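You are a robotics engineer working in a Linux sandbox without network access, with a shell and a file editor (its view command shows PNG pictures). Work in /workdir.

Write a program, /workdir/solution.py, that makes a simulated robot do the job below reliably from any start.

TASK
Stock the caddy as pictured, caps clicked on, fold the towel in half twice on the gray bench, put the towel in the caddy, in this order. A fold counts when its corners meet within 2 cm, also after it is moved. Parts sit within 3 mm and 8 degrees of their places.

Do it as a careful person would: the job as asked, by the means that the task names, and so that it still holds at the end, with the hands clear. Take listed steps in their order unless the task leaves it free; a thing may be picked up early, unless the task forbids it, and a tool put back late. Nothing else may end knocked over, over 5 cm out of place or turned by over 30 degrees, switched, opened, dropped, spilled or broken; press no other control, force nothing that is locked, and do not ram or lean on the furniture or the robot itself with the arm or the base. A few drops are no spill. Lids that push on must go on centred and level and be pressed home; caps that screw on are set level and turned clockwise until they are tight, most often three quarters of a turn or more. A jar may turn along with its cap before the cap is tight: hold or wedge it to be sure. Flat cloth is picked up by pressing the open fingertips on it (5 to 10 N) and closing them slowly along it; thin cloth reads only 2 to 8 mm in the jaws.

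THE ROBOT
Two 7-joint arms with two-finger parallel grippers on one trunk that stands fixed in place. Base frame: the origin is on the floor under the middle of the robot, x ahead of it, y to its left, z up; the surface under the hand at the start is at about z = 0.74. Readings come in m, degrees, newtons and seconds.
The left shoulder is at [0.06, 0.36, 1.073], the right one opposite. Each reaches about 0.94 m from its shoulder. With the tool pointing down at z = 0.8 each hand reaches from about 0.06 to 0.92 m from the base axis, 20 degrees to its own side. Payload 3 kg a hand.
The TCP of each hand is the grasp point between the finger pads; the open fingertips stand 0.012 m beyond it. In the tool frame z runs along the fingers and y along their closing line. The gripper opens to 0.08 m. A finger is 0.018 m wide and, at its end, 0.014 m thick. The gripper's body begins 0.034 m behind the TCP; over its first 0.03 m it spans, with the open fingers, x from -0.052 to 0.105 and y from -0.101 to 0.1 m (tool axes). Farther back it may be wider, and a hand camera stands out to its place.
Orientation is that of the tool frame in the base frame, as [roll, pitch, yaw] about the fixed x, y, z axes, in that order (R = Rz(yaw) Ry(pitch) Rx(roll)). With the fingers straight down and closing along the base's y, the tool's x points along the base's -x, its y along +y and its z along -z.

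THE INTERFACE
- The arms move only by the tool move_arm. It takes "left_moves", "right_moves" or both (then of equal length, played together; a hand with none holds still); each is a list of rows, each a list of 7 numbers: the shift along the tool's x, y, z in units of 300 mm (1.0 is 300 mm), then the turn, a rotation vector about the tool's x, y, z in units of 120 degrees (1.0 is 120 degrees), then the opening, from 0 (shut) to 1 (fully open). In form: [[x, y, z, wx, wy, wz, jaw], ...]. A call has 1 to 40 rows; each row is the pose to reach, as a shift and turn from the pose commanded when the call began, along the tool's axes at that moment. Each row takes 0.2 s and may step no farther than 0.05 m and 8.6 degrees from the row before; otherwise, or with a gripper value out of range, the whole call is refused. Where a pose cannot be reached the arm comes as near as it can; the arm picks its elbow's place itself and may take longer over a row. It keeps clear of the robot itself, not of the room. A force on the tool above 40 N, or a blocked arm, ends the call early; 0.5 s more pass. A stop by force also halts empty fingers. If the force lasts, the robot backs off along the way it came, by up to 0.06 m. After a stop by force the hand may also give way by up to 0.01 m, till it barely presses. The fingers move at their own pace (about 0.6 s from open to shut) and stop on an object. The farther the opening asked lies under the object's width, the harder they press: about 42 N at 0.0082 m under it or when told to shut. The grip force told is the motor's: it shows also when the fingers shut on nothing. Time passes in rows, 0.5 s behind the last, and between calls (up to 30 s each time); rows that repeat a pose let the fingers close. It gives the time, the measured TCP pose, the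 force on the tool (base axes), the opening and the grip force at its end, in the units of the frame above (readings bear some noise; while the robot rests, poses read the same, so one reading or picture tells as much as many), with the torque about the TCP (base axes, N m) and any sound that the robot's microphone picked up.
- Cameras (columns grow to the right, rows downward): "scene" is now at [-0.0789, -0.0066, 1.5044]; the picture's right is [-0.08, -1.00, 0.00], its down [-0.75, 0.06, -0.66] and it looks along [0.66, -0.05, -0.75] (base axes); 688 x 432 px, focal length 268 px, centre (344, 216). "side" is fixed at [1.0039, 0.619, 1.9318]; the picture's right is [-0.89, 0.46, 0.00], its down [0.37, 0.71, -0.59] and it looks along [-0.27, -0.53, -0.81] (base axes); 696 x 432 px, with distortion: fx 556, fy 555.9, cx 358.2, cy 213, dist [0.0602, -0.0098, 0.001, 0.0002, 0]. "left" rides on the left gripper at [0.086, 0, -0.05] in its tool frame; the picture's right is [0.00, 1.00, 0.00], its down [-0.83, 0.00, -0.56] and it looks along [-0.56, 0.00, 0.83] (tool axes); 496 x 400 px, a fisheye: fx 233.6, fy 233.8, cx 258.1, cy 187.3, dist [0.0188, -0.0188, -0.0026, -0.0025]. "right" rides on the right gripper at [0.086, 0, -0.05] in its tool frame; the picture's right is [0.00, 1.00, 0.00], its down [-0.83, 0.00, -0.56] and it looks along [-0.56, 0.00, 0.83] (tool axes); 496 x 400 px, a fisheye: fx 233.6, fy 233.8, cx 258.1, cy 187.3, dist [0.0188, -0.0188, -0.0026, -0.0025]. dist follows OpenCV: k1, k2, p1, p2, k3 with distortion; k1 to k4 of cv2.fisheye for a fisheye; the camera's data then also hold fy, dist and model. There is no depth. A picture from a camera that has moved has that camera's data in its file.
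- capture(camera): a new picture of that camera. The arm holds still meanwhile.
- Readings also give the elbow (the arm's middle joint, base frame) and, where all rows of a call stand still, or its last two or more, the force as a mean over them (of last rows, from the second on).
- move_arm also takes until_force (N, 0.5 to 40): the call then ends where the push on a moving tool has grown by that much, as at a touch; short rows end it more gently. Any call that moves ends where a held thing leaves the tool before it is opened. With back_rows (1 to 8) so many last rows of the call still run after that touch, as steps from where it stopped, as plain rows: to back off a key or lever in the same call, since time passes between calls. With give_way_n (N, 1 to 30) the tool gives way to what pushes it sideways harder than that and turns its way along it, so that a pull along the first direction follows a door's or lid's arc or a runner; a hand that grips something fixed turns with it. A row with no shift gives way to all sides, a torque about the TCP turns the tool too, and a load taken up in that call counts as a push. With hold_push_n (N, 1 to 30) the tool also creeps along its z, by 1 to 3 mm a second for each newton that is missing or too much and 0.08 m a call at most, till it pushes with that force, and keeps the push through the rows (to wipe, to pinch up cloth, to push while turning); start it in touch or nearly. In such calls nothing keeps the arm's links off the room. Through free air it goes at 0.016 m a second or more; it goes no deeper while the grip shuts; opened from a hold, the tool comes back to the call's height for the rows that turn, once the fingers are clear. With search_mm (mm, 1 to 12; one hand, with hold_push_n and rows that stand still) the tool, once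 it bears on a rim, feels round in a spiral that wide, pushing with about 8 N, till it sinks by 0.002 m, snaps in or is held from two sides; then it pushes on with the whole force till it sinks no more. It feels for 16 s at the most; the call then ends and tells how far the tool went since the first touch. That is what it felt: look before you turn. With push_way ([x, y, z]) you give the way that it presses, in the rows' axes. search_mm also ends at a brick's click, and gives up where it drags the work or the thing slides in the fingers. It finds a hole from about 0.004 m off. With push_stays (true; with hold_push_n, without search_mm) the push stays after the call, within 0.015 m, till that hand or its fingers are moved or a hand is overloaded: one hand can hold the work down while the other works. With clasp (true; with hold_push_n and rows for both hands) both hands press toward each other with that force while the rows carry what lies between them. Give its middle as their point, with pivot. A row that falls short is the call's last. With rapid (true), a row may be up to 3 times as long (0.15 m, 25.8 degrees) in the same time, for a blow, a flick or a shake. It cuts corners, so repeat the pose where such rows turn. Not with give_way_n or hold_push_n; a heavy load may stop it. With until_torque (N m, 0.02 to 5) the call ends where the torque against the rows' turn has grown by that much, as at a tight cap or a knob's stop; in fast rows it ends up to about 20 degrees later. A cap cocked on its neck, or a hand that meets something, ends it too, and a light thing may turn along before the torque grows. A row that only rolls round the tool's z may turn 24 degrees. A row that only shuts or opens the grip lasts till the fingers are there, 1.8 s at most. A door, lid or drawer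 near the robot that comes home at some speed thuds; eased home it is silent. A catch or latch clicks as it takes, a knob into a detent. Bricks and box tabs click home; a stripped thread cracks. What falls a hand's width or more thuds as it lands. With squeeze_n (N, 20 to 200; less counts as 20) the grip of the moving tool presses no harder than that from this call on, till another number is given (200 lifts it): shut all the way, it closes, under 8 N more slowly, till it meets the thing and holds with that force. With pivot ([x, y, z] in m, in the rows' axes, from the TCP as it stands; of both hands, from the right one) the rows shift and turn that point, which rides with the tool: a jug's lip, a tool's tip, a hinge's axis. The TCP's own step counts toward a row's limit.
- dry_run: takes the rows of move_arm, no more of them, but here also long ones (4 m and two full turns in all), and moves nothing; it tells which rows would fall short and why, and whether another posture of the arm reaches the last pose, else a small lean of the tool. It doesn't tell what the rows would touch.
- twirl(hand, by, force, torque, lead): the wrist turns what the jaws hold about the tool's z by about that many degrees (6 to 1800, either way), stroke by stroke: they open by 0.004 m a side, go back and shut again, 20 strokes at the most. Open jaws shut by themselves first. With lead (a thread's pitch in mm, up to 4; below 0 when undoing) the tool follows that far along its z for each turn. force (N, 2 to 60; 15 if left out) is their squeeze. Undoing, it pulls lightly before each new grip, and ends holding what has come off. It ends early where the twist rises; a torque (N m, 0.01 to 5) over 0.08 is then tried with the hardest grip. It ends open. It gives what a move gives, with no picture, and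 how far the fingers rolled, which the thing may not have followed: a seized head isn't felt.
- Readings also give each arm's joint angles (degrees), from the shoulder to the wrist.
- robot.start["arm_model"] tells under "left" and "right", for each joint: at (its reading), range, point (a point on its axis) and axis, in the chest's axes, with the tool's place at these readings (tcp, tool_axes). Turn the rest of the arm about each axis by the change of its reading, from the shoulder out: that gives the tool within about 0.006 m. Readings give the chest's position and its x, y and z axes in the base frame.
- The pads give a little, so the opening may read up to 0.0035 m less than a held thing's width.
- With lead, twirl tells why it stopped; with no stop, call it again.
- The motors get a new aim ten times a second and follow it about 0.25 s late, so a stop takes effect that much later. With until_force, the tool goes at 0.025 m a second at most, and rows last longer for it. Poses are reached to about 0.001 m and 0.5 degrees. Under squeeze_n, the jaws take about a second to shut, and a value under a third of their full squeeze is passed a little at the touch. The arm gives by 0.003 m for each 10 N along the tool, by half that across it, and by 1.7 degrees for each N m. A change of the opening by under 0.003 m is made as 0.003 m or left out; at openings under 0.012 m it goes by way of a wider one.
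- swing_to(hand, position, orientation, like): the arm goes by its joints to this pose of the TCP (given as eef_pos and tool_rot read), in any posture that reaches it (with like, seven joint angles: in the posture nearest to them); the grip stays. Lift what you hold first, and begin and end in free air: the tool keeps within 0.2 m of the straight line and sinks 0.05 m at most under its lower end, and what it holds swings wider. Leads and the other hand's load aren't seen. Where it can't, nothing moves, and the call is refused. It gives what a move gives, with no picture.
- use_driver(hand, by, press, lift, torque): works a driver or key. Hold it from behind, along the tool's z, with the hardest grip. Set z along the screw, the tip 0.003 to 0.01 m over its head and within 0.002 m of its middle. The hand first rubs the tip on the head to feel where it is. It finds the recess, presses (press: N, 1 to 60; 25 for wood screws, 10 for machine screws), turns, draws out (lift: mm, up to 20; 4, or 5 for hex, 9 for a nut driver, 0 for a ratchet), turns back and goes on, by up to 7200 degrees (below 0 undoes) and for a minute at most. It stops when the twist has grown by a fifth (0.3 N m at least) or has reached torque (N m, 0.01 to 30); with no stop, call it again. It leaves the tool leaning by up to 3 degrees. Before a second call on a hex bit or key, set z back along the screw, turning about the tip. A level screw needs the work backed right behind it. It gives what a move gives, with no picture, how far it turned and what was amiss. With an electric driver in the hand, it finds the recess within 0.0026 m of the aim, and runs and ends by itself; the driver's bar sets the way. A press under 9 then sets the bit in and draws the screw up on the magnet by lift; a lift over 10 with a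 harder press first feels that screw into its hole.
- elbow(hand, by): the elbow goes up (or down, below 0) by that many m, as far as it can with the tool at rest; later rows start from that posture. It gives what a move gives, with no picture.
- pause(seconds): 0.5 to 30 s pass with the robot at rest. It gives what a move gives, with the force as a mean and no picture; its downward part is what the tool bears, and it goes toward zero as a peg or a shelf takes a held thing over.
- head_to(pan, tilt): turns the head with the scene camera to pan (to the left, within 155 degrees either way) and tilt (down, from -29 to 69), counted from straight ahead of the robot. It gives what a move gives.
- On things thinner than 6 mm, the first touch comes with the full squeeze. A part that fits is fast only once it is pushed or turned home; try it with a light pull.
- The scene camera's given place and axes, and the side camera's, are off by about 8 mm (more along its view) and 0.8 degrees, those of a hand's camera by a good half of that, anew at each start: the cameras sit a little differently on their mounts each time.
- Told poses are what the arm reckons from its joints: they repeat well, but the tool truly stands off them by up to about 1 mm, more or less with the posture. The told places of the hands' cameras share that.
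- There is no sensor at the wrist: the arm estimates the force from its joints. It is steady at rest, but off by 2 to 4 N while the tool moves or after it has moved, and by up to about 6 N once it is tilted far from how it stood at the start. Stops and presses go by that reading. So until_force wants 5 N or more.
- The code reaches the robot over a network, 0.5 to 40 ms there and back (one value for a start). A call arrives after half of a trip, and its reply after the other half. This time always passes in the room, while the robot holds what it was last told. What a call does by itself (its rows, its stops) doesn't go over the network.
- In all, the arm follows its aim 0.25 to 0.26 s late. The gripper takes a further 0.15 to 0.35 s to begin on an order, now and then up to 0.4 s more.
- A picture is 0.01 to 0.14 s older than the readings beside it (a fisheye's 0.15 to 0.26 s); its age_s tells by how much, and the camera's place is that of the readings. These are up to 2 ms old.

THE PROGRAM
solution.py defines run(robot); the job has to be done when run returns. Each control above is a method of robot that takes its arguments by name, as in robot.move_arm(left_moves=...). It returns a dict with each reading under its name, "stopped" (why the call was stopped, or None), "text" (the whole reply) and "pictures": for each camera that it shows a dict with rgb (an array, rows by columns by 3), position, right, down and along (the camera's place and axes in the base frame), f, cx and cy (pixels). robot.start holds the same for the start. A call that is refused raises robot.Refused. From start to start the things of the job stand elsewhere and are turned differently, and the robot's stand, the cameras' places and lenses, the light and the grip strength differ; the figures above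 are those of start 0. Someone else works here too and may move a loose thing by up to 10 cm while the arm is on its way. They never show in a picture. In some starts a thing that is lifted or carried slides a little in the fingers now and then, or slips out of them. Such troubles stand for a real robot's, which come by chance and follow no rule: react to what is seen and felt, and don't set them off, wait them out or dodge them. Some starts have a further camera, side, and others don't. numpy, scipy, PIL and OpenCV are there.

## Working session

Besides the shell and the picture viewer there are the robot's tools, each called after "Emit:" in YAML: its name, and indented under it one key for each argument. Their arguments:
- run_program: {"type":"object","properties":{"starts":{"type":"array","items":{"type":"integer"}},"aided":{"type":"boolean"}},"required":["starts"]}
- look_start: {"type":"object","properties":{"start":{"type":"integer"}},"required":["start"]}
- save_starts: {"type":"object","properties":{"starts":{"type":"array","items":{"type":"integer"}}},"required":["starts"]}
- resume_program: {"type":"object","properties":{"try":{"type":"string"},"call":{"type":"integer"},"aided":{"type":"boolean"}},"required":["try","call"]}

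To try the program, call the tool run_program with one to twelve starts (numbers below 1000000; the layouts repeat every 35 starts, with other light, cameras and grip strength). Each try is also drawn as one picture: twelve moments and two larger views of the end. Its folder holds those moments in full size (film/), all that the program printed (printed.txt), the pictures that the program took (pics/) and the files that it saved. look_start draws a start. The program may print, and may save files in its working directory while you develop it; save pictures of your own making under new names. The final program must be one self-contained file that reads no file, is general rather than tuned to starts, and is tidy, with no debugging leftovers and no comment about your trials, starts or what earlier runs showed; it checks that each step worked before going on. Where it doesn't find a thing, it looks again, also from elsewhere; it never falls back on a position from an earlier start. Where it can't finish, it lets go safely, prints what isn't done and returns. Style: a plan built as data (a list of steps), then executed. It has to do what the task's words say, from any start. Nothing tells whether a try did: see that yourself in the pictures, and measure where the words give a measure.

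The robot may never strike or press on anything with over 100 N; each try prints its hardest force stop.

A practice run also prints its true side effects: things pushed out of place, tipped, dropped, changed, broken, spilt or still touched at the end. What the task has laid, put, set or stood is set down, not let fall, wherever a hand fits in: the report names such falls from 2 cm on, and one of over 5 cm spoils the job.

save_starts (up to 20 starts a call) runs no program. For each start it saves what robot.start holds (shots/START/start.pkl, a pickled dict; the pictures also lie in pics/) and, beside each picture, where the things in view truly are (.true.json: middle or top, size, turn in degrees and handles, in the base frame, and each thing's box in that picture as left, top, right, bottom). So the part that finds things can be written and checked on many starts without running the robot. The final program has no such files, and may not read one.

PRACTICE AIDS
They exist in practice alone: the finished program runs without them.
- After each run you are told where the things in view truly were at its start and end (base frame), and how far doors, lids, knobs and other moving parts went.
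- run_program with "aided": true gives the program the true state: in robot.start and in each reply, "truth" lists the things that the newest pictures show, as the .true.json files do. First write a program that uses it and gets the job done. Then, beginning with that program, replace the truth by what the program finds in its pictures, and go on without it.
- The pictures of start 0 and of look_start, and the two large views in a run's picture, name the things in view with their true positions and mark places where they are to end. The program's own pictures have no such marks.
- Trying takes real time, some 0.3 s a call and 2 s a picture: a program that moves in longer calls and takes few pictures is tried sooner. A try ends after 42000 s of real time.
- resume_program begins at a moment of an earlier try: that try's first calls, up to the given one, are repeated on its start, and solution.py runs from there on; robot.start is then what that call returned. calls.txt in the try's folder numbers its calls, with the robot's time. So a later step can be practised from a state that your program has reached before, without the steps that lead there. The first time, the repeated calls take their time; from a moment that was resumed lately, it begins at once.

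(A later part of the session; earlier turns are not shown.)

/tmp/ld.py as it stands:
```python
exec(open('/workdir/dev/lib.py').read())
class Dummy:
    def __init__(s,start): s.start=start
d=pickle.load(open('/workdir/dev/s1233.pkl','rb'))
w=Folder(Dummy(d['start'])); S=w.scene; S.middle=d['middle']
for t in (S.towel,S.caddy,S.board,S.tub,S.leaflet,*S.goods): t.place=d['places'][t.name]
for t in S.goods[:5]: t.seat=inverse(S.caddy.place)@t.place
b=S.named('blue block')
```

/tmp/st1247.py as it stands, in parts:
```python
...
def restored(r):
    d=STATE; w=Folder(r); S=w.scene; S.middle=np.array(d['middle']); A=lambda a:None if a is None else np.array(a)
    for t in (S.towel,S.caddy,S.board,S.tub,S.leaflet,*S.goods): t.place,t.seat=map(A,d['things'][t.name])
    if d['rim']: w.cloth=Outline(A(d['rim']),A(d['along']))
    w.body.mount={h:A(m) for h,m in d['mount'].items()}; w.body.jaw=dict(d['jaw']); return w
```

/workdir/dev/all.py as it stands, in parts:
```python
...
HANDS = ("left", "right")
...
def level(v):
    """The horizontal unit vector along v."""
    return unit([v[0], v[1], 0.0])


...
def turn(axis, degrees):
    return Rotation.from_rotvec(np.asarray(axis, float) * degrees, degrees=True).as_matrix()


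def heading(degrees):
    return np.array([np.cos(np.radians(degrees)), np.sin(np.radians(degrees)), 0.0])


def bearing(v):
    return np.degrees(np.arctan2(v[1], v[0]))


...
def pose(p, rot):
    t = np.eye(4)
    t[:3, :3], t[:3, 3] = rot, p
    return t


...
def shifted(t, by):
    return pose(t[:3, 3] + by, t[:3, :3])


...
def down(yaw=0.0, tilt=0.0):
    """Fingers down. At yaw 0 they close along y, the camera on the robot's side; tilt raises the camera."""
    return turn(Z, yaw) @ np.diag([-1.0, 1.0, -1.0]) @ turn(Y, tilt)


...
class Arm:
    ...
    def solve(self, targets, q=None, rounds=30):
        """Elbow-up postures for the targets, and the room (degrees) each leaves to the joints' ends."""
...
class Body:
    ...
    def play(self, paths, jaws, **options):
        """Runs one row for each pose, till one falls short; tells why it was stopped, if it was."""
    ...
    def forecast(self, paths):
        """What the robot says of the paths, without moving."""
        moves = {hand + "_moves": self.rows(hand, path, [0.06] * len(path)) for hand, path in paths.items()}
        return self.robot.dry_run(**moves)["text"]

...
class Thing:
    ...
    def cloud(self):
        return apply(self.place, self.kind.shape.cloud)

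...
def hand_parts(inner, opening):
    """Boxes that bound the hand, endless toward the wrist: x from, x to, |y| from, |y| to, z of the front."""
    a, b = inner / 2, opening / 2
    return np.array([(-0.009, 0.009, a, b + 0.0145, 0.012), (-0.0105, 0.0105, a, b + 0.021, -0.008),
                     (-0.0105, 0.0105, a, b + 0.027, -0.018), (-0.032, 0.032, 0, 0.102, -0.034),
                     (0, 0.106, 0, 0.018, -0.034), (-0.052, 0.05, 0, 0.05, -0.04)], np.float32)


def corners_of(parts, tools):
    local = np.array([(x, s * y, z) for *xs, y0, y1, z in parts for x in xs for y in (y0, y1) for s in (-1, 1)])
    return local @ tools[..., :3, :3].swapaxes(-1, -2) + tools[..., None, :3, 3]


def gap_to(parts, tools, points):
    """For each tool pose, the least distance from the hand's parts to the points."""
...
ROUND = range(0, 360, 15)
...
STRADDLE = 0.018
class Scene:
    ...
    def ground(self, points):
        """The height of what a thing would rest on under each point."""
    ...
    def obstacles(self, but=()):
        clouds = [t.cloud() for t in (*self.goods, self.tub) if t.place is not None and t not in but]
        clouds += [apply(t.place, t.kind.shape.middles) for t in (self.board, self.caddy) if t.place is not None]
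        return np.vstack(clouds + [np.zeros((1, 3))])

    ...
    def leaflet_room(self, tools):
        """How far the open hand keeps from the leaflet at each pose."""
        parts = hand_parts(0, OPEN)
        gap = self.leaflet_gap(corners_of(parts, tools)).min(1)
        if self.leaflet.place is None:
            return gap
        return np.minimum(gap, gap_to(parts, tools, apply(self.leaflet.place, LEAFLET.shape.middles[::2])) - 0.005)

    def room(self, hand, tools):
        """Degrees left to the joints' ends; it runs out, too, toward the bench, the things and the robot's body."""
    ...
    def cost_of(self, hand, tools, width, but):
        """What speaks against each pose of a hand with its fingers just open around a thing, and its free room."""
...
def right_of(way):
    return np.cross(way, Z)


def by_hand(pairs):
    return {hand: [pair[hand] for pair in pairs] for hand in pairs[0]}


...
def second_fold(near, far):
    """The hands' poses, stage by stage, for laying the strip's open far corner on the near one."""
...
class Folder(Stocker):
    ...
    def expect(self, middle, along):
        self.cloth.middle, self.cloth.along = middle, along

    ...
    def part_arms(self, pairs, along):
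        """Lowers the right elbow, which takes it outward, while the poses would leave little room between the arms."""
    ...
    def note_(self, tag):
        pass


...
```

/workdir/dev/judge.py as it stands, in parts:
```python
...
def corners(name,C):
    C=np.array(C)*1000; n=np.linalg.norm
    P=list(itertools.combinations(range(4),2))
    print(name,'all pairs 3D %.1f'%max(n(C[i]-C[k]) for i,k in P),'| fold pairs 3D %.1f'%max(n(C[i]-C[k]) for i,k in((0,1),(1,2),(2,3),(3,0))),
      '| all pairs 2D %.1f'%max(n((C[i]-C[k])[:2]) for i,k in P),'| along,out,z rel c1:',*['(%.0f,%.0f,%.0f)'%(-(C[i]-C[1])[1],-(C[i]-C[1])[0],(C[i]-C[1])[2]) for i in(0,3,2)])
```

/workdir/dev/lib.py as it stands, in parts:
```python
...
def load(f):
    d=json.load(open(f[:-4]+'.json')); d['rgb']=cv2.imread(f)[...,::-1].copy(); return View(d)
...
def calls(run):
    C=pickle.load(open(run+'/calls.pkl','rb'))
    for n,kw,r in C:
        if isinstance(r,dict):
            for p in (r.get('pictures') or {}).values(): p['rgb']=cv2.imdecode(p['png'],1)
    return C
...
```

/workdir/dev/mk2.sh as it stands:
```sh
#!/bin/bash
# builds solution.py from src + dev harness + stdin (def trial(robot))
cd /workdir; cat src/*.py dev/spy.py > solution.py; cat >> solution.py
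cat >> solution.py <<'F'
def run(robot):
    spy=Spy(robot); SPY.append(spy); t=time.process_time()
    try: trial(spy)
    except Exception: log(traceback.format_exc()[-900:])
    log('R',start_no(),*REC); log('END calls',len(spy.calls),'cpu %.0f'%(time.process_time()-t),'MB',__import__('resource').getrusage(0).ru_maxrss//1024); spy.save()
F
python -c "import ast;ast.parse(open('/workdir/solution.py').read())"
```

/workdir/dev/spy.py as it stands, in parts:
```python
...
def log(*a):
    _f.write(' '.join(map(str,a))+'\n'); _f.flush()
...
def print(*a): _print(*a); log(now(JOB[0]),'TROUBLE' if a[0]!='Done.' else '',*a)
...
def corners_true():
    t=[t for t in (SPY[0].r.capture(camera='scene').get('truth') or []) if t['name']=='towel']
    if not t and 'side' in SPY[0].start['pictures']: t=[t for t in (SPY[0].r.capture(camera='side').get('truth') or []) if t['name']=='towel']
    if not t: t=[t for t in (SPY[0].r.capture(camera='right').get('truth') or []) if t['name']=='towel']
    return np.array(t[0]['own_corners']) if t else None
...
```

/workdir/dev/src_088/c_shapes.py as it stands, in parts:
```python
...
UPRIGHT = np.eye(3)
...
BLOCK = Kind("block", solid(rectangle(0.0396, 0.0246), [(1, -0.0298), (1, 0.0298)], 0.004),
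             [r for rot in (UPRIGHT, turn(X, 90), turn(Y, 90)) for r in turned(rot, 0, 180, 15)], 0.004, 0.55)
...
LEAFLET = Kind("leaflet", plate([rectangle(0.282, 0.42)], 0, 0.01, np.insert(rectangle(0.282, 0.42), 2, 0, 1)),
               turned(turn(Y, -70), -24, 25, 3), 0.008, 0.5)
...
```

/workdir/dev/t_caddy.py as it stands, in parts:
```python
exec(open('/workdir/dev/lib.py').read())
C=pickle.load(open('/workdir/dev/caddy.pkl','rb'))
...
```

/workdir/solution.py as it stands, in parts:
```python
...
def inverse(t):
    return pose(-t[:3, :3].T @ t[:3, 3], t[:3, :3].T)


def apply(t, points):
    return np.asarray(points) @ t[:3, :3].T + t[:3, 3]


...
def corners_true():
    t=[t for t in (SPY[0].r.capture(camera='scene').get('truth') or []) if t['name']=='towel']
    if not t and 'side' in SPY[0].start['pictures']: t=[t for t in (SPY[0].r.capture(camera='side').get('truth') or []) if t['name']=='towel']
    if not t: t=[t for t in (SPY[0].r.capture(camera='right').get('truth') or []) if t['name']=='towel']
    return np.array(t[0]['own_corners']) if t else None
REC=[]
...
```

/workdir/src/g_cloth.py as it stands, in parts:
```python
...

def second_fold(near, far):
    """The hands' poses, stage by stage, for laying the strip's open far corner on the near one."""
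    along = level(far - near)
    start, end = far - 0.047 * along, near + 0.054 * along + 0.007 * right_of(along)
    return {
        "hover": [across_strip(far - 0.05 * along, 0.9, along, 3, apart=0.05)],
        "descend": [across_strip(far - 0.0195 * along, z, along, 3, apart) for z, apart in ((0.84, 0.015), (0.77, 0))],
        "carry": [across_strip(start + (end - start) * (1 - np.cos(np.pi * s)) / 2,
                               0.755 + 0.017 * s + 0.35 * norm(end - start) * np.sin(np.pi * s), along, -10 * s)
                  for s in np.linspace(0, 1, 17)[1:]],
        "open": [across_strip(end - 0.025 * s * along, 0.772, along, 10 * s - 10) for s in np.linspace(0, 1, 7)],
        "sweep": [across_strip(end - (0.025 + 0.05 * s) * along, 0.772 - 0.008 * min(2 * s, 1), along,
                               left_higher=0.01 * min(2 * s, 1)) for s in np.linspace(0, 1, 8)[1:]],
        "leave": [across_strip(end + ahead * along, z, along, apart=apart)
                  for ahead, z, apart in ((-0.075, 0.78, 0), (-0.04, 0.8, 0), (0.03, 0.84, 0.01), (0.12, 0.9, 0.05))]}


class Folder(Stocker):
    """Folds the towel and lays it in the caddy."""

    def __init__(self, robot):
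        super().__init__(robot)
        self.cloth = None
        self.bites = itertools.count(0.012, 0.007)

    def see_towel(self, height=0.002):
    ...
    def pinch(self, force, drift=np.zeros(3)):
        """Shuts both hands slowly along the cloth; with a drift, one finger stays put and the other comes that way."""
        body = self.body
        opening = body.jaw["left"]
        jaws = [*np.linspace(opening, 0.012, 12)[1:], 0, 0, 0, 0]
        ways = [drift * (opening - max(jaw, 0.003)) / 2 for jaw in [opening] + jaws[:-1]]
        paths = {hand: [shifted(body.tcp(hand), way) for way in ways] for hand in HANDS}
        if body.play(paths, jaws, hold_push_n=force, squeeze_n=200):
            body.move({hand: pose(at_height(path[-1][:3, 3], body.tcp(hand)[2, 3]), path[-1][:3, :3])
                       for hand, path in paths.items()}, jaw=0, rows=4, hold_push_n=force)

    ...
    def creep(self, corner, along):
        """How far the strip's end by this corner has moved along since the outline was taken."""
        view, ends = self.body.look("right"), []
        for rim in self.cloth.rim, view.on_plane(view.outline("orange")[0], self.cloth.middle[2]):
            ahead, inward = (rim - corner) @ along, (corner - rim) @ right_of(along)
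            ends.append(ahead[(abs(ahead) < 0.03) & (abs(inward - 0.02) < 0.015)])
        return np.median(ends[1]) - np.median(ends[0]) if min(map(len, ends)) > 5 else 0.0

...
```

```bash
cd /workdir; cat > dev/jj.py <<'E'
import pickle,numpy as np,sys,glob,os
np.set_printoptions(precision=3,suppress=True,linewidth=220)
run=sorted(glob.glob('/workdir/runs/*'))[-1] if sys.argv[1]=='-' else glob.glob('/workdir/runs/%s*start%s'%tuple(sys.argv[1].split('/')))[0]
C=pickle.load(open(run+'/calls.pkl','rb'))
for i in range(int(sys.argv[2]),min(int(sys.argv[3])+1,len(C))):
    n,kw,r=C[i]
    if n in('capture','pause'): continue
    if n=='dry_run':
        if 'every row' not in r['text']: print(i,n,r['text'][:130].replace('\n',' '))
        continue
    ex=[l for l in r['text'].split('\n') if 'reach' in l]
    print(i,n[:4],len(kw.get('left_moves',kw.get('right_moves',[]))),*[('%s%s%s'%(h[0],np.array(r[h+'_eef_pos']),np.round(r[h+'_joint angles']).astype(int).tolist())).replace(', ',',') for h in('left','right')],(r['stopped'] or '')[11:50],' '.join(ex)[:150])
E
cat runs/$(ls runs | tail -1)/log.txt | cut -c1-300; python dev/jj.py - 12 40
```

```text
#6 t532   towel [346.6, 161.0, 344.5, 165.1] misfit 13 dir 21 2,5 -5,5
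  #22 t551 move_arm stopped in row 9 (left hand): TOUCH; 
  #23 t553 move_arm stopped in row 10 (right hand): TOUCH; 
#40 t587   towel [169.8, 174.3, 164.9, 162.5] misfit 8 dir 24 1,4
R 1233 pinch[b4,4 w6.8,3.7] creep-3 mid[b-0,6 w6.1,3.4] held[b-0,6 w6.1,3.4] open[b-0,6 45,5 -3,-3 -10,6 z9,31 M56] swept[b-0,6 -9,4 -17,3 -10,6 z12,3 M18]
END calls 41 cpu 1 MB 153
12 move 17 l[ 0.524 -0.007  0.9  ][16,18,21,128,15,21,-46] r[ 0.605 -0.187  0.9  ][2,19,16,120,-8,44,-88]  
21 move 14 l[ 0.571 -0.042  0.769][21,43,17,112,7,14,-42] r[ 0.615 -0.129  0.77 ][9,39,13,112,-15,34,-80]  
22 move 14 l[ 0.571 -0.042  0.757][21,45,16,111,7,12,-43] r[ 0.615 -0.129  0.77 ][9,39,13,112,-15,34,-80] row 9 (left hand): the force on the too 
23 move 14 l[ 0.572 -0.042  0.757][21,45,16,111,7,12,-43] r[ 0.615 -0.129  0.754][10,41,12,111,-15,32,-79] row 10 (right hand): the force on the t 
24 move 15 l[ 0.549 -0.055  0.756][24,44,16,114,7,10,-40] r[ 0.591 -0.138  0.753][9,38,12,117,-16,29,-79]  
25 move 17 l[ 0.388 -0.12   0.841][61,24,-5,133,-1,5,-10] r[ 0.43  -0.207  0.841][0,4,21,160,-6,11,-85]  
28 move 8 l[ 0.319 -0.151  0.772][84,36,-19,131,-2,-3,5] r[ 0.362 -0.238  0.772][48,20,-34,168,-40,-19,-56]  
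29 move 7 l[ 0.294 -0.159  0.771][63,34,2,132,-4,-3,-1] r[ 0.338 -0.249  0.772][12,13,-3,168,-46,-1,-56]  
30 move 7 l[ 0.249 -0.179  0.773][72,33,-2,131,-1,-2,4] r[ 0.291 -0.267  0.764][44,16,-35,174,-50,-12,-52]  
31 move 10 l[ 0.41 -0.06  0.9 ][29,12,21,140,8,12,-27] r[ 0.492 -0.24   0.899][-33,1,48,147,-1,32,-95]  
32 move 17 l[0.379 0.5   1.051][-5,-37,-18,155,-12,61,-73] r[ 0.491 -0.24   0.899][-33,1,48,147,-1,32,-95]  
33 swin 0 l[0.38 0.5  1.05][-22,-35,-1,155,-1,59,-83] r[ 0.491 -0.24   0.899][-33,1,48,147,-1,32,-95]  
34 move 1 l[0.38  0.5   1.049][-22,-34,-1,155,-1,60,-83] r[ 0.491 -0.24   0.899][-33,1,48,147,-1,32,-95]  
35 move 14 l[0.38 0.5  1.05][-22,-35,-1,155,-1,60,-83] r[ 0.393 -0.136  0.961][-29,-8,64,137,3,68,-13]  
38 move 15 l[0.38 0.5  1.05][-22,-35,-1,155,-1,60,-83] r[ 0.336 -0.135  0.961][6,-31,45,162,-1,42,-88]  
```

```bash
cd /workdir; dev/mk2.sh <<'E'
def trial(r):
    s=r.start
    for h in HANDS: log(h,s[h+'_eef_pos'],s[h+'_tool_rot'],s[h+'_joint angles'],s[h+'_gripper_width'])
    log(s['text'][-400:]); log(corners_true())
E
```

```text
(no output)
```

Emit:
resume_program:
  try: "088_start1233"
  call: 315
  aided: true

```text
start 1233: the program ran to its end; ended at 559 s after 1 calls; force stops 0; side effects: ck towel is still touched; picture: runs/092_start1233/film.png
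truly, at the start (base frame, m): polish bottle middle [0.58, 0.21, 0.758], turned 78.0 degrees; cleaner bottle middle [0.448, 0.198, 0.795], turned 134.0 degrees; red buffing block middle [0.399, 0.143, 0.782], turned -96.0 degrees; blue buffing block middle [0.599, 0.134, 0.76], turned 23.0 degrees; black bottle cap middle [0.308, 0.129, 0.76], turned 24.0 degrees; black bottle cap middle [0.353, 0.242, 0.748], turned -16.0 degrees; towel middle [0.467, -0.171, 0.741], its own corners [[0.293, 0.009, 0.741], [0.292, -0.333, 0.741], [0.633, -0.343, 0.741], [0.634, 0.0, 0.741]], 100% lying open; gray bench top [0.647, -0.17, 0.74], turned 90.0 degrees; caddy top [0.481, -0.5, 0.746], turned -90.0 degrees; care goods board middle [0.418, 0.155, 0.746], turned -82.0 degrees; caddy middle [0.452, -0.5, 0.752], turned -90.0 degrees; care kit leaflet middle [0.81, -0.102, 0.873], turned -72.0 degrees
truly, at the end (base frame, m): polish bottle middle [0.33, -0.411, 0.789], turned -89.0 degrees; cleaner bottle middle [0.329, -0.471, 0.789], turned -89.0 degrees; red buffing block middle [0.329, -0.531, 0.776], turned -90.0 degrees; blue buffing block middle [0.329, -0.589, 0.776], turned 90.0 degrees; black bottle cap middle [0.33, -0.411, 0.83], turned -118.0 degrees; black bottle cap middle [0.329, -0.471, 0.83], turned -138.0 degrees; towel middle [0.36, -0.18, 0.746], its own corners [[0.311, -0.283, 0.758], [0.323, -0.274, 0.741], [0.316, -0.283, 0.742], [0.303, -0.286, 0.751]], 27% lying open; gray bench top [0.647, -0.17, 0.74], turned 90.0 degrees; caddy top [0.481, -0.5, 0.746], turned -90.0 degrees; caddy middle [0.452, -0.5, 0.752], turned -90.0 degrees; care goods board middle [0.418, 0.155, 0.746], turned -82.0 degrees
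```

```bash
cd /workdir; cat runs/$(ls runs | tail -1)/log.txt | cut -c1-250
```

```text
left [0.2457, -0.1821, 0.7741] [179.9, 18.1, 111.5] [73.4, 33.4, -2.2, 131.1, -0.7, -2.5, 4.0] 0.0503
right [0.2883, -0.2701, 0.7642] [-179.9, 0.1, -68.6] [49.4, 19.4, -43.0, 171.3, -66.8, -14.4, -37.2] 0.0503
3
right_gripper_force: 0.1
right_joint angles: [49.4, 19.4, -43.0, 171.3, -66.8, -14.4, -37.2]
right_elbow: [0.2081, -0.2739, 1.351]
left joints allow a turn about the tool's z of: [250.0, -80.0]
right joints allow a turn about the tool's z of: [160.0, 0.0]
chest position: [0.0002, -0.0001, 1.0729]
chest axes: [[1.0, 0.0, 0.0], [0.0, 1.0, 0.0001], [0.0, -0.0001, 1.0]]
head pan, tilt: [-15.4, 57.1]
[[ 0.311 -0.283  0.758]
 [ 0.323 -0.274  0.741]
 [ 0.316 -0.283  0.742]
 [ 0.303 -0.286  0.751]]
R 1233
END calls 1 cpu 0 MB 153
```

```bash
cd /workdir; python - <<'E'
import glob,re,numpy as np
ref=open('src/g_cloth.py').read(); key=ref[ref.index('def second_fold'):ref.index('class Folder')]
rows=[]
for d in sorted(glob.glob('runs/*')):
    try: s=open(d+'/solution.py').read(); l=[x for x in open(d+'/log.txt') if x.startswith('R ')][0]
    except Exception: continue
    if 'def second_fold' not in s: continue
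    k=s[s.index('def second_fold'):s.index('class Folder')]
    same=k[k.index('"carry"'):k.index('"leave"')]==key[key.index('"carry"'):key.index('"leave"')] and '0.054 * along + 0.007' in k
    m=re.search(r'held\[b(\S+) w(\S+)\] open\[b\S+ (\S+) (\S+) (\S+) z(\S+) M\d+\] swept\[b(\S+) (\S+) (\S+) (\S+) z(\S+) M(\d+)',l)
    if m and same:
        e=re.search(r'END\[(.*?)\]',l); c=re.search(r'creep(\S+)',l)
        rows.append((int(m[9].split(',')[0]),d[5:].replace('_start','/'),'w'+m[2],'open',m[3],m[4],'z'+m[6],'swept',m[8],m[9],'z'+m[11],'b',m[1],m[7],'cr',c and c[1],'END',e and e[1].split()[-1]))
rows.sort(); print(len(rows))
for r in rows[:14]+rows[-5:]: print(*r[1:])
a=np.array([r[0] for r in rows]); print(a.mean(),a.std(),np.percentile(a,[5,25,50,75,95]))
M=np.array([int(r[-1][1:]) for r in rows if r[-1]]); print(len(M),np.sort(M))
E
```

```text
64
061/1079 w4.6,3.6 open 12,-1 -4,-4 z26,30 swept -10,1 -21,-0 z16,3 b -6,8 -6,8 cr -6 END M20
061/1068 w9.8,3.6 open 7,7 -5,0 z25,26 swept -9,8 -19,3 z16,4 b -7,2 -7,2 cr -7 END M17
062/1098 w3.3,3.3 open 24,4 -8,5 z32,37 swept -17,10 -19,16 z14,1 b 13,-1 12,-0 cr 7 END M30
068/1146 w4.4,3.9 open 3,8 -8,5 z23,19 swept -6,7 -18,4 z18,4 b -6,4 -6,4 cr -6 END M17
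074/1186 w4.6,3.9 open 11,7 -5,5 z22,21 swept -4,6 -18,6 z18,4 b -6,4 -7,4 cr -5 END M18
077/1199 w3.2,3.6 open 10,4 -5,0 z26,26 swept -7,3 -18,1 z16,4 b -6,3 -6,3 cr -7 END M18
074/1168 w4.6,3.7 open 6,5 -6,3 z27,25 swept -10,7 -17,6 z15,3 b -4,4 -4,4 cr -2 END M18
085/1196 w9.9,3.6 open 4,9 -3,0 z23,22 swept -6,8 -17,3 z18,5 b -6,2 -6,2 cr -5 END M14
091/1233 w6.1,3.4 open 45,5 -3,-3 z9,31 swept -9,4 -17,3 z12,3 b -0,6 -0,6 cr -3 END None
074/1185 w4.7,3.4 open 16,-2 -3,-4 z28,30 swept -8,1 -16,0 z16,2 b 0,3 -0,2 cr -1 END M13
074/1187 w10.8,3.6 open 5,8 -4,3 z24,23 swept -6,9 -16,7 z17,4 b -5,3 -6,3 cr -5 END M18
085/1211 w3.0,3.6 open 3,6 -6,4 z23,22 swept -5,5 -16,4 z15,3 b -5,2 -6,3 cr -6 END M16
062/1118 w4.8,3.6 open 10,6 -6,6 z23,20 swept -5,6 -15,6 z15,4 b -4,4 -5,3 cr -5 END M14
085/1215 w4.8,3.6 open 3,4 -3,-7 z21,22 swept -3,4 -15,-4 z15,7 b -4,4 -4,3 cr -5 END M17
089/1226 w6.5,9.6 open 21,5 -6,6 z23,13 swept 3,5 -6,6 z18,13 b -5,8 -5,8 cr -6 END M18
061/1051 w10.4,3.7 open 8,6 -4,-1 z19,4 swept 5,6 -4,-1 z13,4 b -4,3 -4,3 cr -6 END M17
061/1080 w4.4,2.6 open 93,-7 0,11 z26,17 swept 23,14 -3,11 z11,15 b 1,-1 1,-1 cr 1 END M20
085/1219 w4.6,7.8 open 18,8 -4,15 z23,17 swept 2,8 -3,14 z16,18 b -6,3 -6,4 cr -6 END M19
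068/1150 w7.4,9.2 open 26,1 1,-10 z23,11 swept 7,5 -2,-8 z17,7 b -4,7 -6,7 cr -4 END M16
-11.8125 4.0883791103565725 [-18.  -14.  -12.  -10.   -4.3]
62 [12 12 12 12 12 13 13 13 13 14 14 14 14 14 14 14 14 14 14 15 15 15 15 15
 16 16 16 16 16 16 16 17 17 17 17 17 17 17 17 17 18 18 18 18 18 18 18 18
 18 18 18 19 19 19 19 19 20 20 20 21 21 30]
```

```bash
cd /workdir; (cat /tmp/st1247.py; cat <<'E'
def tilt(t,lean): return pose(t[:3,3],turn(np.cross(Z,lean),1)@t[:3,:3])
def trial(r):
    w=restored(r); b=w.body; near,far=w.cloth.corners[:2]; along=level(far-near); out=right_of(along); near=near-.006*along
    st=second_fold(near,far); way=st['carry'][10:]+st['open']+st['sweep']
    def var(l,rr,al,c=0):
        return [{'left':shifted(tilt(p['left'],(-l*out+al*along)*min(1,(i+1)/4)),c*out*min(1,(i+1)/4)),'right':tilt(p['right'],(rr*out+al*along)*min(1,(i+1)/4))} for i,p in enumerate(way)]
    def table(tag,V):
      for v in V:
        log(tag,v,''.join('.' if 'every' in (t:=b.forecast(by_hand(var(*v,c/1000)))) else 'A' if 'other arm' in t else 'x' for c in range(-12,25,3)))
    table('',((0,0,0),(4,0,0),(8,0,0),(12,0,0),(0,-5,0),(0,-10,0),(8,-5,0),(8,-10,0),(0,0,5),(0,0,10),(8,0,10)))
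    for h,by in (('left',-.03),('left',.06),('right',-.03),('right',-.03)):
        b.reply=r.elbow(hand=h,by=by); log(h,by,b.reply[h+'_elbow'],b.reply[h+'_joint angles']); table('  ',((0,0,0),(8,0,0)))
E
) | dev/mk2.sh
```

```text
(no output)
```

Emit:
resume_program:
  try: "089_start1247"
  call: 307
  aided: true

```text
start 1247: the program ran to its end; ended at 516 s after 251 calls; force stops 0; side effects: ck towel is still touched; picture: runs/093_start1247/film.png
truly, at the start (base frame, m): polish bottle middle [0.315, 0.101, 0.795], turned 27.0 degrees; cleaner bottle middle [0.509, 0.025, 0.795], turned -60.0 degrees; red buffing block middle [0.319, -0.018, 0.782], turned -61.0 degrees; blue buffing block middle [0.407, -0.075, 0.753], turned 34.0 degrees; black bottle cap middle [0.431, -0.032, 0.748], turned -163.0 degrees; black bottle cap middle [0.453, 0.016, 0.76], turned -100.0 degrees; towel middle [0.467, -0.27, 0.741], its own corners [[0.295, -0.09, 0.741], [0.292, -0.433, 0.741], [0.633, -0.443, 0.741], [0.634, -0.099, 0.741]], 100% lying open; gray bench top [0.647, -0.27, 0.74], turned 90.0 degrees; caddy top [0.481, -0.6, 0.746], turned -90.0 degrees; caddy middle [0.452, -0.6, 0.752], turned -90.0 degrees; care goods board middle [0.393, 0.058, 0.746], turned -84.0 degrees; towel tub middle [0.669, 0.213, 0.77], turned -99.0 degrees
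truly, at the end (base frame, m): polish bottle middle [0.329, -0.511, 0.789], turned -90.0 degrees; cleaner bottle middle [0.329, -0.569, 0.789], turned -90.0 degrees; red buffing block middle [0.329, -0.631, 0.776], turned -90.0 degrees; blue buffing block middle [0.33, -0.688, 0.776], turned -90.0 degrees; black bottle cap middle [0.329, -0.569, 0.83], turned -6.0 degrees; black bottle cap middle [0.329, -0.511, 0.83], turned 124.0 degrees; towel middle [0.413, -0.217, 0.766], its own corners [[0.456, -0.287, 0.825], [0.331, -0.322, 0.741], [0.324, -0.33, 0.742], [0.442, -0.286, 0.861]], 31% lying open; gray bench top [0.647, -0.27, 0.74], turned 90.0 degrees; caddy top [0.481, -0.6, 0.746], turned -90.0 degrees; care goods board middle [0.393, 0.058, 0.746], turned -84.0 degrees; caddy middle [0.452, -0.6, 0.752], turned -90.0 degrees; care kit leaflet middle [0.841, -0.276, 0.873], turned -82.0 degrees
```

```bash
cd /workdir; cat runs/$(ls runs | tail -1)/log.txt | cut -c1-200
```

```text
 (0, 0, 0) ....AAAAAAAAA
 (4, 0, 0) ..AA.....AAAA
 (8, 0, 0) .......A.....
 (12, 0, 0) ..A.........A
 (0, -5, 0) .............
 (0, -10, 0) ............A
 (8, -5, 0) .............
 (8, -10, 0) .............
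 (0, 0, 5) ........AAAAA
 (0, 0, 10) ..........AAA
 (8, 0, 10) .............
left -0.03 [0.2841, 0.2368, 1.2759] [17.4, 39.3, 37.5, 115.3, -59.1, 22.6, 24.5]
   (0, 0, 0) ....AAAAAAAAA
   (8, 0, 0) .......AA....
  #171 t510 elbow left hand out of reach, approached as far as the arm can: row 1
left 0.06 [0.2111, 0.1822, 1.3012] [46.7, 31.2, 8.5, 119.7, -19.8, 11.5, -1.4]
   (0, 0, 0) ....AAAAAAAAA
   (8, 0, 0) .............
right -0.03 [0.1788, -0.4721, 1.3559] [-72.2, 22.6, 73.8, 155.5, -60.1, 23.2, -50.1]
   (0, 0, 0) .............
   (8, 0, 0) .............
right -0.03 [0.181, -0.5281, 1.3251] [-77.2, 33.9, 77.6, 153.8, -71.4, 33.0, -43.6]
   (0, 0, 0) .............
   (8, 0, 0) .............
R 1247
END calls 252 cpu 1 MB 153
```

```bash
cd /workdir; (cat /tmp/st1247.py; cat <<'E'
def trial(r):
    w=restored(r); b=w.body; near,far=w.cloth.corners[:2]; along=level(far-near); out=right_of(along); near=near-.006*along
    stages=second_fold(near,far); w.note_('=before')
    w.part_arms(stages["carry"][10:] + stages["open"] + stages["sweep"],along)
    w.run(stages["carry"][10:], 0.02)
    w.expect(near + 0.085 * (along - right_of(along)), along)
    w.note_('held')
    b.play(by_hand(stages["open"]), [*np.linspace(0, 0.05, 7)[1:], 0.05])
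    w.note_('open')
    b.play(by_hand(stages["sweep"]), [0.05] * len(stages["sweep"]))
    w.run(stages["leave"], 0.03)
    w.note_('swept')
E
) | dev/mk2.sh
```

```text
(no output)
```

Emit:
resume_program:
  try: "089_start1247"
  call: 307
  aided: true

```text
start 1247: the program ran to its end; ended at 514 s after 12 calls; force stops 0; side effects: none; picture: runs/094_start1247/film.png
truly, at the start (base frame, m): polish bottle middle [0.315, 0.101, 0.795], turned 27.0 degrees; cleaner bottle middle [0.509, 0.025, 0.795], turned -60.0 degrees; red buffing block middle [0.319, -0.018, 0.782], turned -61.0 degrees; blue buffing block middle [0.407, -0.075, 0.753], turned 34.0 degrees; black bottle cap middle [0.431, -0.032, 0.748], turned -163.0 degrees; black bottle cap middle [0.453, 0.016, 0.76], turned -100.0 degrees; towel middle [0.467, -0.27, 0.741], its own corners [[0.295, -0.09, 0.741], [0.292, -0.433, 0.741], [0.633, -0.443, 0.741], [0.634, -0.099, 0.741]], 100% lying open; gray bench top [0.647, -0.27, 0.74], turned 90.0 degrees; caddy top [0.481, -0.6, 0.746], turned -90.0 degrees; caddy middle [0.452, -0.6, 0.752], turned -90.0 degrees; care goods board middle [0.393, 0.058, 0.746], turned -84.0 degrees; towel tub middle [0.669, 0.213, 0.77], turned -99.0 degrees
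truly, at the end (base frame, m): polish bottle middle [0.329, -0.511, 0.789], turned -90.0 degrees; cleaner bottle middle [0.329, -0.569, 0.789], turned -90.0 degrees; red buffing block middle [0.329, -0.631, 0.776], turned -90.0 degrees; blue buffing block middle [0.33, -0.688, 0.776], turned -90.0 degrees; black bottle cap middle [0.329, -0.569, 0.83], turned -6.0 degrees; black bottle cap middle [0.329, -0.511, 0.83], turned 124.0 degrees; towel middle [0.377, -0.23, 0.747], its own corners [[0.323, -0.328, 0.759], [0.331, -0.321, 0.741], [0.324, -0.329, 0.742], [0.31, -0.332, 0.744]], 27% lying open; gray bench top [0.647, -0.27, 0.74], turned 90.0 degrees; caddy top [0.481, -0.6, 0.746], turned -90.0 degrees; care goods board middle [0.393, 0.058, 0.746], turned -84.0 degrees; caddy middle [0.452, -0.6, 0.752], turned -90.0 degrees; care kit leaflet middle [0.841, -0.276, 0.873], turned -82.0 degrees
```

```bash
cd /workdir; cat runs/$(ls runs | tail -1)/log.txt | cut -c1-200; python dev/jj.py - 1 20; cut -d' ' -f2,4 runs/$(ls runs | tail -1)/calls.txt | tail -16 | tr '\n' ';'
```

```text
  #9 t514 move_arm right hand out of reach, approached as far as the arm can: row 8 (row 8: joint 5, 6 at its end (1 is at the shoulder); short by 0.025 m and 0.0 degrees)
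Traceback (most recent call last):
  File "solution.py", line 2242, in run
    try: trial(spy)
         ~~~~~^^^^^
  File "solution.py", line 2238, in trial
    w.run(stages["leave"], 0.03)
    ~~~~~^^^^^^^^^^^^^^^^^^^^^^^
  File "solution.py", line 1762, in run
    raise Trouble(stopped or "the hands fall short")
<run_path>.Trouble: the hands fall short

R 1247 held[b0,-1 w4.7,3.4] open[b0,-1 15,3 -6,1 -9,6 z26,31 M34]
END calls 10 cpu 0 MB 153
1 dry_run left hand would fall short: row 2, 6, 7, 8 (row 2: the arm would meet the other arm; short by 0.012 m and 0.0 degrees; another pos
2 elbo 0 l[ 0.409 -0.176  0.839][53,31,3,120,-9,11,-10] r[ 0.443 -0.266  0.841][-72,23,74,155,-60,23,-50]  
6 move 9 l[ 0.334 -0.201  0.772][75,39,-12,121,-14,2,8] r[ 0.368 -0.291  0.773][-36,20,29,156,-117,6,1]  
7 move 7 l[ 0.308 -0.208  0.771][58,38,6,121,-12,3,0] r[ 0.344 -0.299  0.771][-31,16,25,164,-74,7,-40]  
8 move 7 l[ 0.26  -0.221  0.774][65,37,4,123,-11,2,5] r[ 0.295 -0.313  0.764][-31,16,19,166,-102,5,-17]  
9 move 10 l[ 0.396 -0.15   0.87 ][36,25,19,126,-6,13,-15] r[ 0.427 -0.296  0.857][32,21,-26,129,-163,-33,67]  right hand out of reach, approached as far as the arm can: row 8 (row 8: joint 5, 6 at its end (1 is at the shoulder); short by 0.025 m and 0.0 degree
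496.1 move_arm;496.1 capture;500.0 move_arm;501.1 pause;501.1 capture;501.2 dry_run;503.5 elbow;503.5 dry_run;503.6 dry_run;503.6 dry_run;506.5 move_arm;506.5 capture;508.5 move_arm;508.5 capture;510.4 move_arm;514.2 move_arm;
```

```bash
cd /workdir; cat > dev/t_flap.py <<'E'
exec(open('/workdir/dev/lib.py').read())
import glob,re
ref=open('src/g_cloth.py').read(); key=ref[ref.index('def second_fold'):ref.index('class Folder')]
D=[]
for d in sorted(glob.glob('runs/*')):
    try: s=open(d+'/solution.py').read(); l=[x for x in open(d+'/log.txt') if x.startswith('R ')][0]
    except Exception: continue
    if 'def second_fold' not in s: continue
    k=s[s.index('def second_fold'):s.index('class Folder')]
    same=k[k.index('"carry"'):k.index('"leave"')]==key[key.index('"carry"'):key.index('"leave"')] and '0.054 * along + 0.007' in k
    m=re.search(r'held\[b(\S+) w(\S+)\] open\[b\S+ (\S+) (\S+) (\S+) z(\S+) M\d+\] swept\[b(\S+) (\S+) (\S+) (\S+) z(\S+) M(\d+)',l)
    if not(m and same): continue
    C=pickle.load(open(d+'/calls.pkl','rb'))
    ip=[i for i,c in enumerate(C) if c[1].get('hold_push_n')==10 and 'left_moves' in c[1] and 'right_moves' in c[1]][-1]
    ic=next(i for i in range(ip,len(C)) if C[i][0]=='capture'); r=C[ic-1][2]
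    T=lambda r,h='right':pose(r[h+'_eef_pos'],Rotation.from_euler('xyz',r[h+'_tool_rot'],degrees=True).as_matrix())
    t=[t for t in C[ic][2].get('truth') or [] if t['name']=='towel']
    if not t: continue
    ih=next(i for i in range(ic,len(C)) if C[i][0]=='move_arm')
    ib=[i for i in range(ip) if C[i][0]=='capture' and any(x['name']=='towel' for x in C[i][2].get('truth') or [])][-1]
    before=[x for x in C[ib][2]['truth'] if x['name']=='towel'][0]['own_corners']
    f=lambda s:[float(x) for x in s.split(',')]
    D.append(dict(run=d[5:].replace('_start','/'),tool=T(r),C=np.array(t[0]['own_corners']),pic=C[ic][2]['pictures']['right'],w=f(m[2]),held=T(C[ih][2]),pinch=T(C[ip][2]),before=np.array(before),
      open0=f(m[3]),open3=f(m[4]),openz=f(m[6]),s0=f(m[8]),s3=f(m[9]),s2=f(m[10]),sz=f(m[11])))
pickle.dump(D,open('dev/flap.pkl','wb')); print(len(D))
E
python dev/t_flap.py; cat > /tmp/a.py <<'E'
exec(open('/workdir/dev/lib.py').read())
D=pickle.load(open('/workdir/dev/flap.pkl','rb'))
R=[]
for d in D:
    L=apply(inverse(d['tool']),d['C'])*1000; along=level(np.cross(Z,d['pinch'][:3,0]))
    R.append([d['s3'][0],d['s0'][0],d['openz'][1],*L[3],*L[0],(d['held'][:3,3]-d['C'][1])@along*1000,(d['before'][3]-d['pinch'][:3,3])@along*1000,(d['before'][0]-d['pinch'][:3,3])@along*1000,*d['w']])
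R=np.array(R); np.set_printoptions(precision=0,suppress=True,linewidth=200)
print('s3 s0 oz3 | c3 xyz | c0 xyz | held-c1 | c3-pinch c0-pinch | w')
o=np.argsort(R[:,0])
for i in o[::2]: print(D[i]['run'],R[i])
np.set_printoptions(precision=2); print(np.corrcoef(R.T)[0]); print(R.std(0))
E
python /tmp/a.py
```

```text
64
s3 s0 oz3 | c3 xyz | c0 xyz | held-c1 | c3-pinch c0-pinch | w
061/1079 [-21. -10.  30.  18.   5. -21.  23.  -3.  13.  42.  40.  48.   5.   4.]
062/1098 [-19. -17.  37.  24.  -2. -19.  22.  -1.  13.  43.  39.  48.   3.   3.]
077/1199 [-18.  -7.  26.  18.  -6. -22.  23. -12.  12.  44.  39.  48.   3.   4.]
074/1168 [-17. -10.  25.  18.   2. -22.  22. -10.  12.  45.  38.  47.   5.   4.]
091/1233 [-17.  -9.  31.  20.  12. -21.  27. -12.  11.  46.  38.  47.   6.   3.]
074/1185 [-16.  -8.  30.  20.   9. -17.  22. -12.  13.  46.  39.  46.   5.   3.]
062/1118 [-15.  -5.  20.  19.   9. -21.  26.  -9.  12.  45.  39.  47.   5.   4.]
062/1110 [-14.  -1.  22.  24.   8. -20.  23. -11.  13.  45.  40.  47.   7.   3.]
089/1208 [-14.  -2.   4.  18.  -1. -23.  24.  -3.  13.  44.  38.  47.  11.   4.]
085/1217 [-14.  -5.   5.  18.  -4. -21.  24.  -9.  12.  44.  38.  48.   9.   4.]
061/1077 [-14. -10.  20.  21.   1. -21.  24.  -2.  15.  44.  37.  45.   9.   4.]
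074/1167 [-13.  -6.  19.  13.  -1. -22.  24.  -2.  11.  44.  37.  47.   4.   4.]
062/1085 [-13.  -1.   4.  17.   6. -22.  23.  -9.  12.  46.  40.  47.   4.   3.]
068/1149 [-13.  -2.   5.  21.   8. -21.  24.  -9.  13.  45.  38.  47.   7.   4.]
061/1071 [-13.  -4.   5.  19.  -2. -22.  24. -10.  13.  43.  37.  46.   3.   4.]
061/1076 [-12.  -5.  20.  17.  -0. -11.  26.  -4.  14.  45.  40.  48.   4.   3.]
074/1158 [-12.  -2.  20.  16.  -1. -23.  23. -11.  13.  44.  37.  46.   4.   4.]
068/1133 [-12.  -0.   5.  18.  -2. -22.  22. -12.  12.  44.  39.  48.   9.   4.]
085/1216 [-11.   8.   3.  13.  -1. -23.  24. -10.  12.  44.  37.  49.   4.   4.]
089/1222 [-11.  -0.   5.  19.  -1. -21.  26.  -7.  13.  45.  39.  47.  10.   3.]
085/1208 [-10.   1.   4.  18.  -2. -23.  26.  -5.  13.  45.  38.  47.  10.   4.]
068/1153 [-10.  -4.   5.  18.  -1. -23.  26.  -5.  13.  45.  38.  47.  10.   4.]
068/1128 [-10.  -3.   4.  18.  -7. -20.  24.  -9.  13.  47.  38.  45.   5.   4.]
074/1173 [-10.   6.   5.  14.  -1. -22.  22. -11.  12.  45.  38.  46.   3.   4.]
089/1253 [-10.   4.   4.  19.  -2. -22.  23.  -4.  16.  45.  39.  47.   3.   3.]
089/1248 [ -9.  -0.   5.  19.  -3. -22.  22. -11.  12.  43.  37.  45.  11.   4.]
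068/1088 [ -9.   2.   4.  14.  -1. -22.  25.  -3.  14.  45.  39.  47.   5.   4.]
084/1202 [ -8.   2.   4.  13.  -2. -22.  23.  -2.  12.  45.  35.  45.   8.   4.]
062/1087 [ -6.   4.   5.  19.  -1. -23.  24. -10.  13.  46.  39.  47.  10.   4.]
089/1226 [ -6.   3.  13.  14. -14. -17.  20. -16.  13.  45.  41.  48.   6.  10.]
061/1051 [ -4.   5.   4.  18.  -1. -23.  23. -11.  13.  47.  39.  46.  10.   4.]
085/1219 [ -3.   2.  17.  11. -18.  -0.  14. -17.  13.  45.  39.  48.   5.   8.]
[ 1.    0.77 -0.53 -0.31 -0.39  0.41 -0.28 -0.24 -0.14  0.51  0.06 -0.05  0.16  0.35]
[4.09 5.84 9.45 3.71 6.45 6.22 3.57 5.71 1.5  1.34 1.41 1.13 2.68 1.37]
```

```bash
cd /workdir; cat > /tmp/a.py <<'E'
exec(open('/tmp/ld.py').read())
thing=b
middle, axis, heights = thing.place[:3, 3], bearing(thing.place[:3, 2]), thing.cloud()[:, 2]
print(apply(inverse(S.leaflet.place),thing.cloud()).min(0),apply(inverse(S.leaflet.place),thing.cloud()).max(0), np.ptp(BLOCK.shape.cloud,0), S.tub.cloud()[:,2].max())
top = (heights.max() - middle[2] + 0.012) * Z
opts=list(itertools.product([-20,-10,0,10,20], ROUND, range(-30, 31, 5)))
T = np.array([pose(middle+off/1000*heading(axis), UPRIGHT) @ pose(top, down(axis + yaw, pitch)) for off, yaw, pitch in opts])
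L=apply(S.leaflet.place,LEAFLET.shape.middles)
for hand in HANDS[:1]:
    parts=hand_parts(STRADDLE,STRADDLE+.008); co=corners_of(parts,T); fine=(co[...,2]-S.ground(co)).min(1)-.002-.012*abs(T[:,2,1])
    arm=S.arms[hand]; q,jr=arm.solve(T); lr=S.leaflet_room(T); room=S.room(hand,T)[0]; gap=gap_to(parts,T,S.obstacles([b]))
    c=S.cost_of(hand,T,STRADDLE,[b])[0]
    R=np.column_stack([np.array(opts),fine*1e3,jr,lr*1e3,gap_to(parts,T,L)*1e3,room,gap*1e3,c])
    R=R[(R[:,3]>0)&(R[:,8]>2)&(R[:,4]>5)]
    np.set_printoptions(precision=1,suppress=True,linewidth=200); print('off yaw pitch ground joint leafroom real room gap cost');print(R[np.argsort(-R[:,5])][:8]); print(R[R[:,0]==0][np.argsort(-R[R[:,0]==0][:,6])][:5])
E
python /tmp/a.py; sed -n 85,125p src/c_shapes.py
```

```text
[-0.1375  0.2571 -0.0737] [-0.0792  0.2841 -0.0032] [0.0396 0.0246 0.0596] 0.8009157415322451
off yaw pitch ground joint leafroom real room gap cost
[[-20.  300.  -30.    2.1  25.7  25.6  32.7  12.8   5.2   2.3]
 [-20.  300.  -25.    6.   33.8  22.9  27.2  11.4   8.5   1.6]
 [-20.  300.  -20.    9.7  41.2  17.2  22.1   8.6  12.1   1.7]
 [-10.  300.  -30.    2.1  26.9  16.4  27.7   8.2   4.6   3.3]
 [-10.  300.  -25.    6.   35.3  16.3  22.2   8.1   8.4   2.3]
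 [-20.  315.  -25.    6.   29.8  13.7  19.5   6.8   8.9   2.6]
 [-20.  315.  -30.    2.1  22.1  13.3  25.    6.6   4.9   3.6]
 [-10.  300.  -20.    9.7  42.3  12.7  17.1   6.4  10.5   2.2]]
[[  0.   45.   30.   34.7  52.6 -26.1  20.   -4.6   3.8   inf]
 [  0.   45.   25.   34.9  53.7 -29.   18.1  -4.9   7.6   inf]
 [  0.  255.  -10.    3.8  57.7  -3.2  18.1  -2.3   6.3   inf]
 [  0.  300.  -25.    6.   36.8  10.6  17.3   5.3   5.1   3.5]
 [  0.   45.   20.   35.2  54.7 -31.8  17.2  -5.2  12.8   inf]]
        return -(self.shape.cloud @ rot[2]).min()


UPRIGHT = np.eye(3)
BOARD_TOP = BENCH + 0.012
POCKETS = {"yellow": (-0.1225, 0.0885), "green": (-0.1225, 0.03), "red": (-0.1225, -0.03), "blue": (-0.1225, -0.0885)}
POCKET_DEPTH = 0.018
BAY, BAY_SIZE = np.array([0.029, 0.0, -0.006]), np.array([0.236, 0.224])

BOTTLE = Kind("bottle", solid(circle(0.036), [(0.95, -0.0435), (1, -0.0425), (1, 0.0225), (0.5, 0.0325), (0.5, 0.0435)],
                              0.005), [UPRIGHT] + turned(turn(Y, 90), 0, 360, 15), 0.004, 0.33)
BLOCK = Kind("block", solid(rectangle(0.0396, 0.0246), [(1, -0.0298), (1, 0.0298)], 0.004),
             [r for rot in (UPRIGHT, turn(X, 90), turn(Y, 90)) for r in turned(rot, 0, 180, 15)], 0.004, 0.55)
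CAP = Kind("cap", solid(circle(0.026, 24), [(1, -0.008), (1, 0.008)], 0.004).hollowed(0.0185, -0.008),
           [UPRIGHT] + turned(turn(Y, 90), 0, 180, 20) + turned(turn(Y, 35), 0, 360, 40), 0.003, 0.55)
BOARD = Kind("board", plate([rectangle(0.24, 0.16)], 0.006, 0.01,
                            solid(rectangle(0.24, 0.16), [(1, -0.006), (1, 0.006)], 0.006).cloud),
             turned(UPRIGHT, -90, 90, 6), 0.01, 0.45)
TUB = Kind("tub", solid(rectangle(0.218, 0.138), [(0.93, -0.03), (1, 0.03)], 0.01),
           turned(UPRIGHT, -90, 90, 10), 0.012, 0.35)
TOWEL = Kind("towel", plate([rectangle(0.342, 0.342)], 0.001, 0.01,
                            solid(rectangle(0.342, 0.342), [(1, -0.001), (1, 0.001)], 0.03).cloud),
             turned(UPRIGHT, -44, 45, 4), 0.01, 0.25)
LEAFLET = Kind("leaflet", plate([rectangle(0.282, 0.42)], 0, 0.01, np.insert(rectangle(0.282, 0.42), 2, 0, 1)),
               turned(turn(Y, -70), -24, 25, 3), 0.008, 0.5)
CADDY = Kind("caddy", plate([rectangle(0.31, 0.24)] + [
    (circle(0.038) if colour in ("yellow", "green") else rectangle(0.0268, 0.0419))[::-1] + at
    for colour, at in POCKETS.items()], 0.012, 0.004,
    solid(rectangle(0.31, 0.24), [(1, -0.012), (1, 0.012)], 0.01).cloud), turned(UPRIGHT, -30, 31, 4), 0.006, 0.6)


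# ---------------------------------------------------------------- fitting shapes to pictures

def refine(shape, colour, views, guess, slack, axes=UPRIGHT, reaches=(5, 3, 2)):
    """The place that lays the shape's outline on the colour's edges, and the share of the outline that fits.

    slack tells how far the guess may be off along (m) and about (degrees) the given axes."""
    prior = np.kron(np.eye(2), axes.T) / (np.array(slack) * np.repeat([1, np.pi / 180], 3))[:, None]
    place = guess
    for reach in reaches:
        rows, offsets, sures, lengths = [], [], [], []
```

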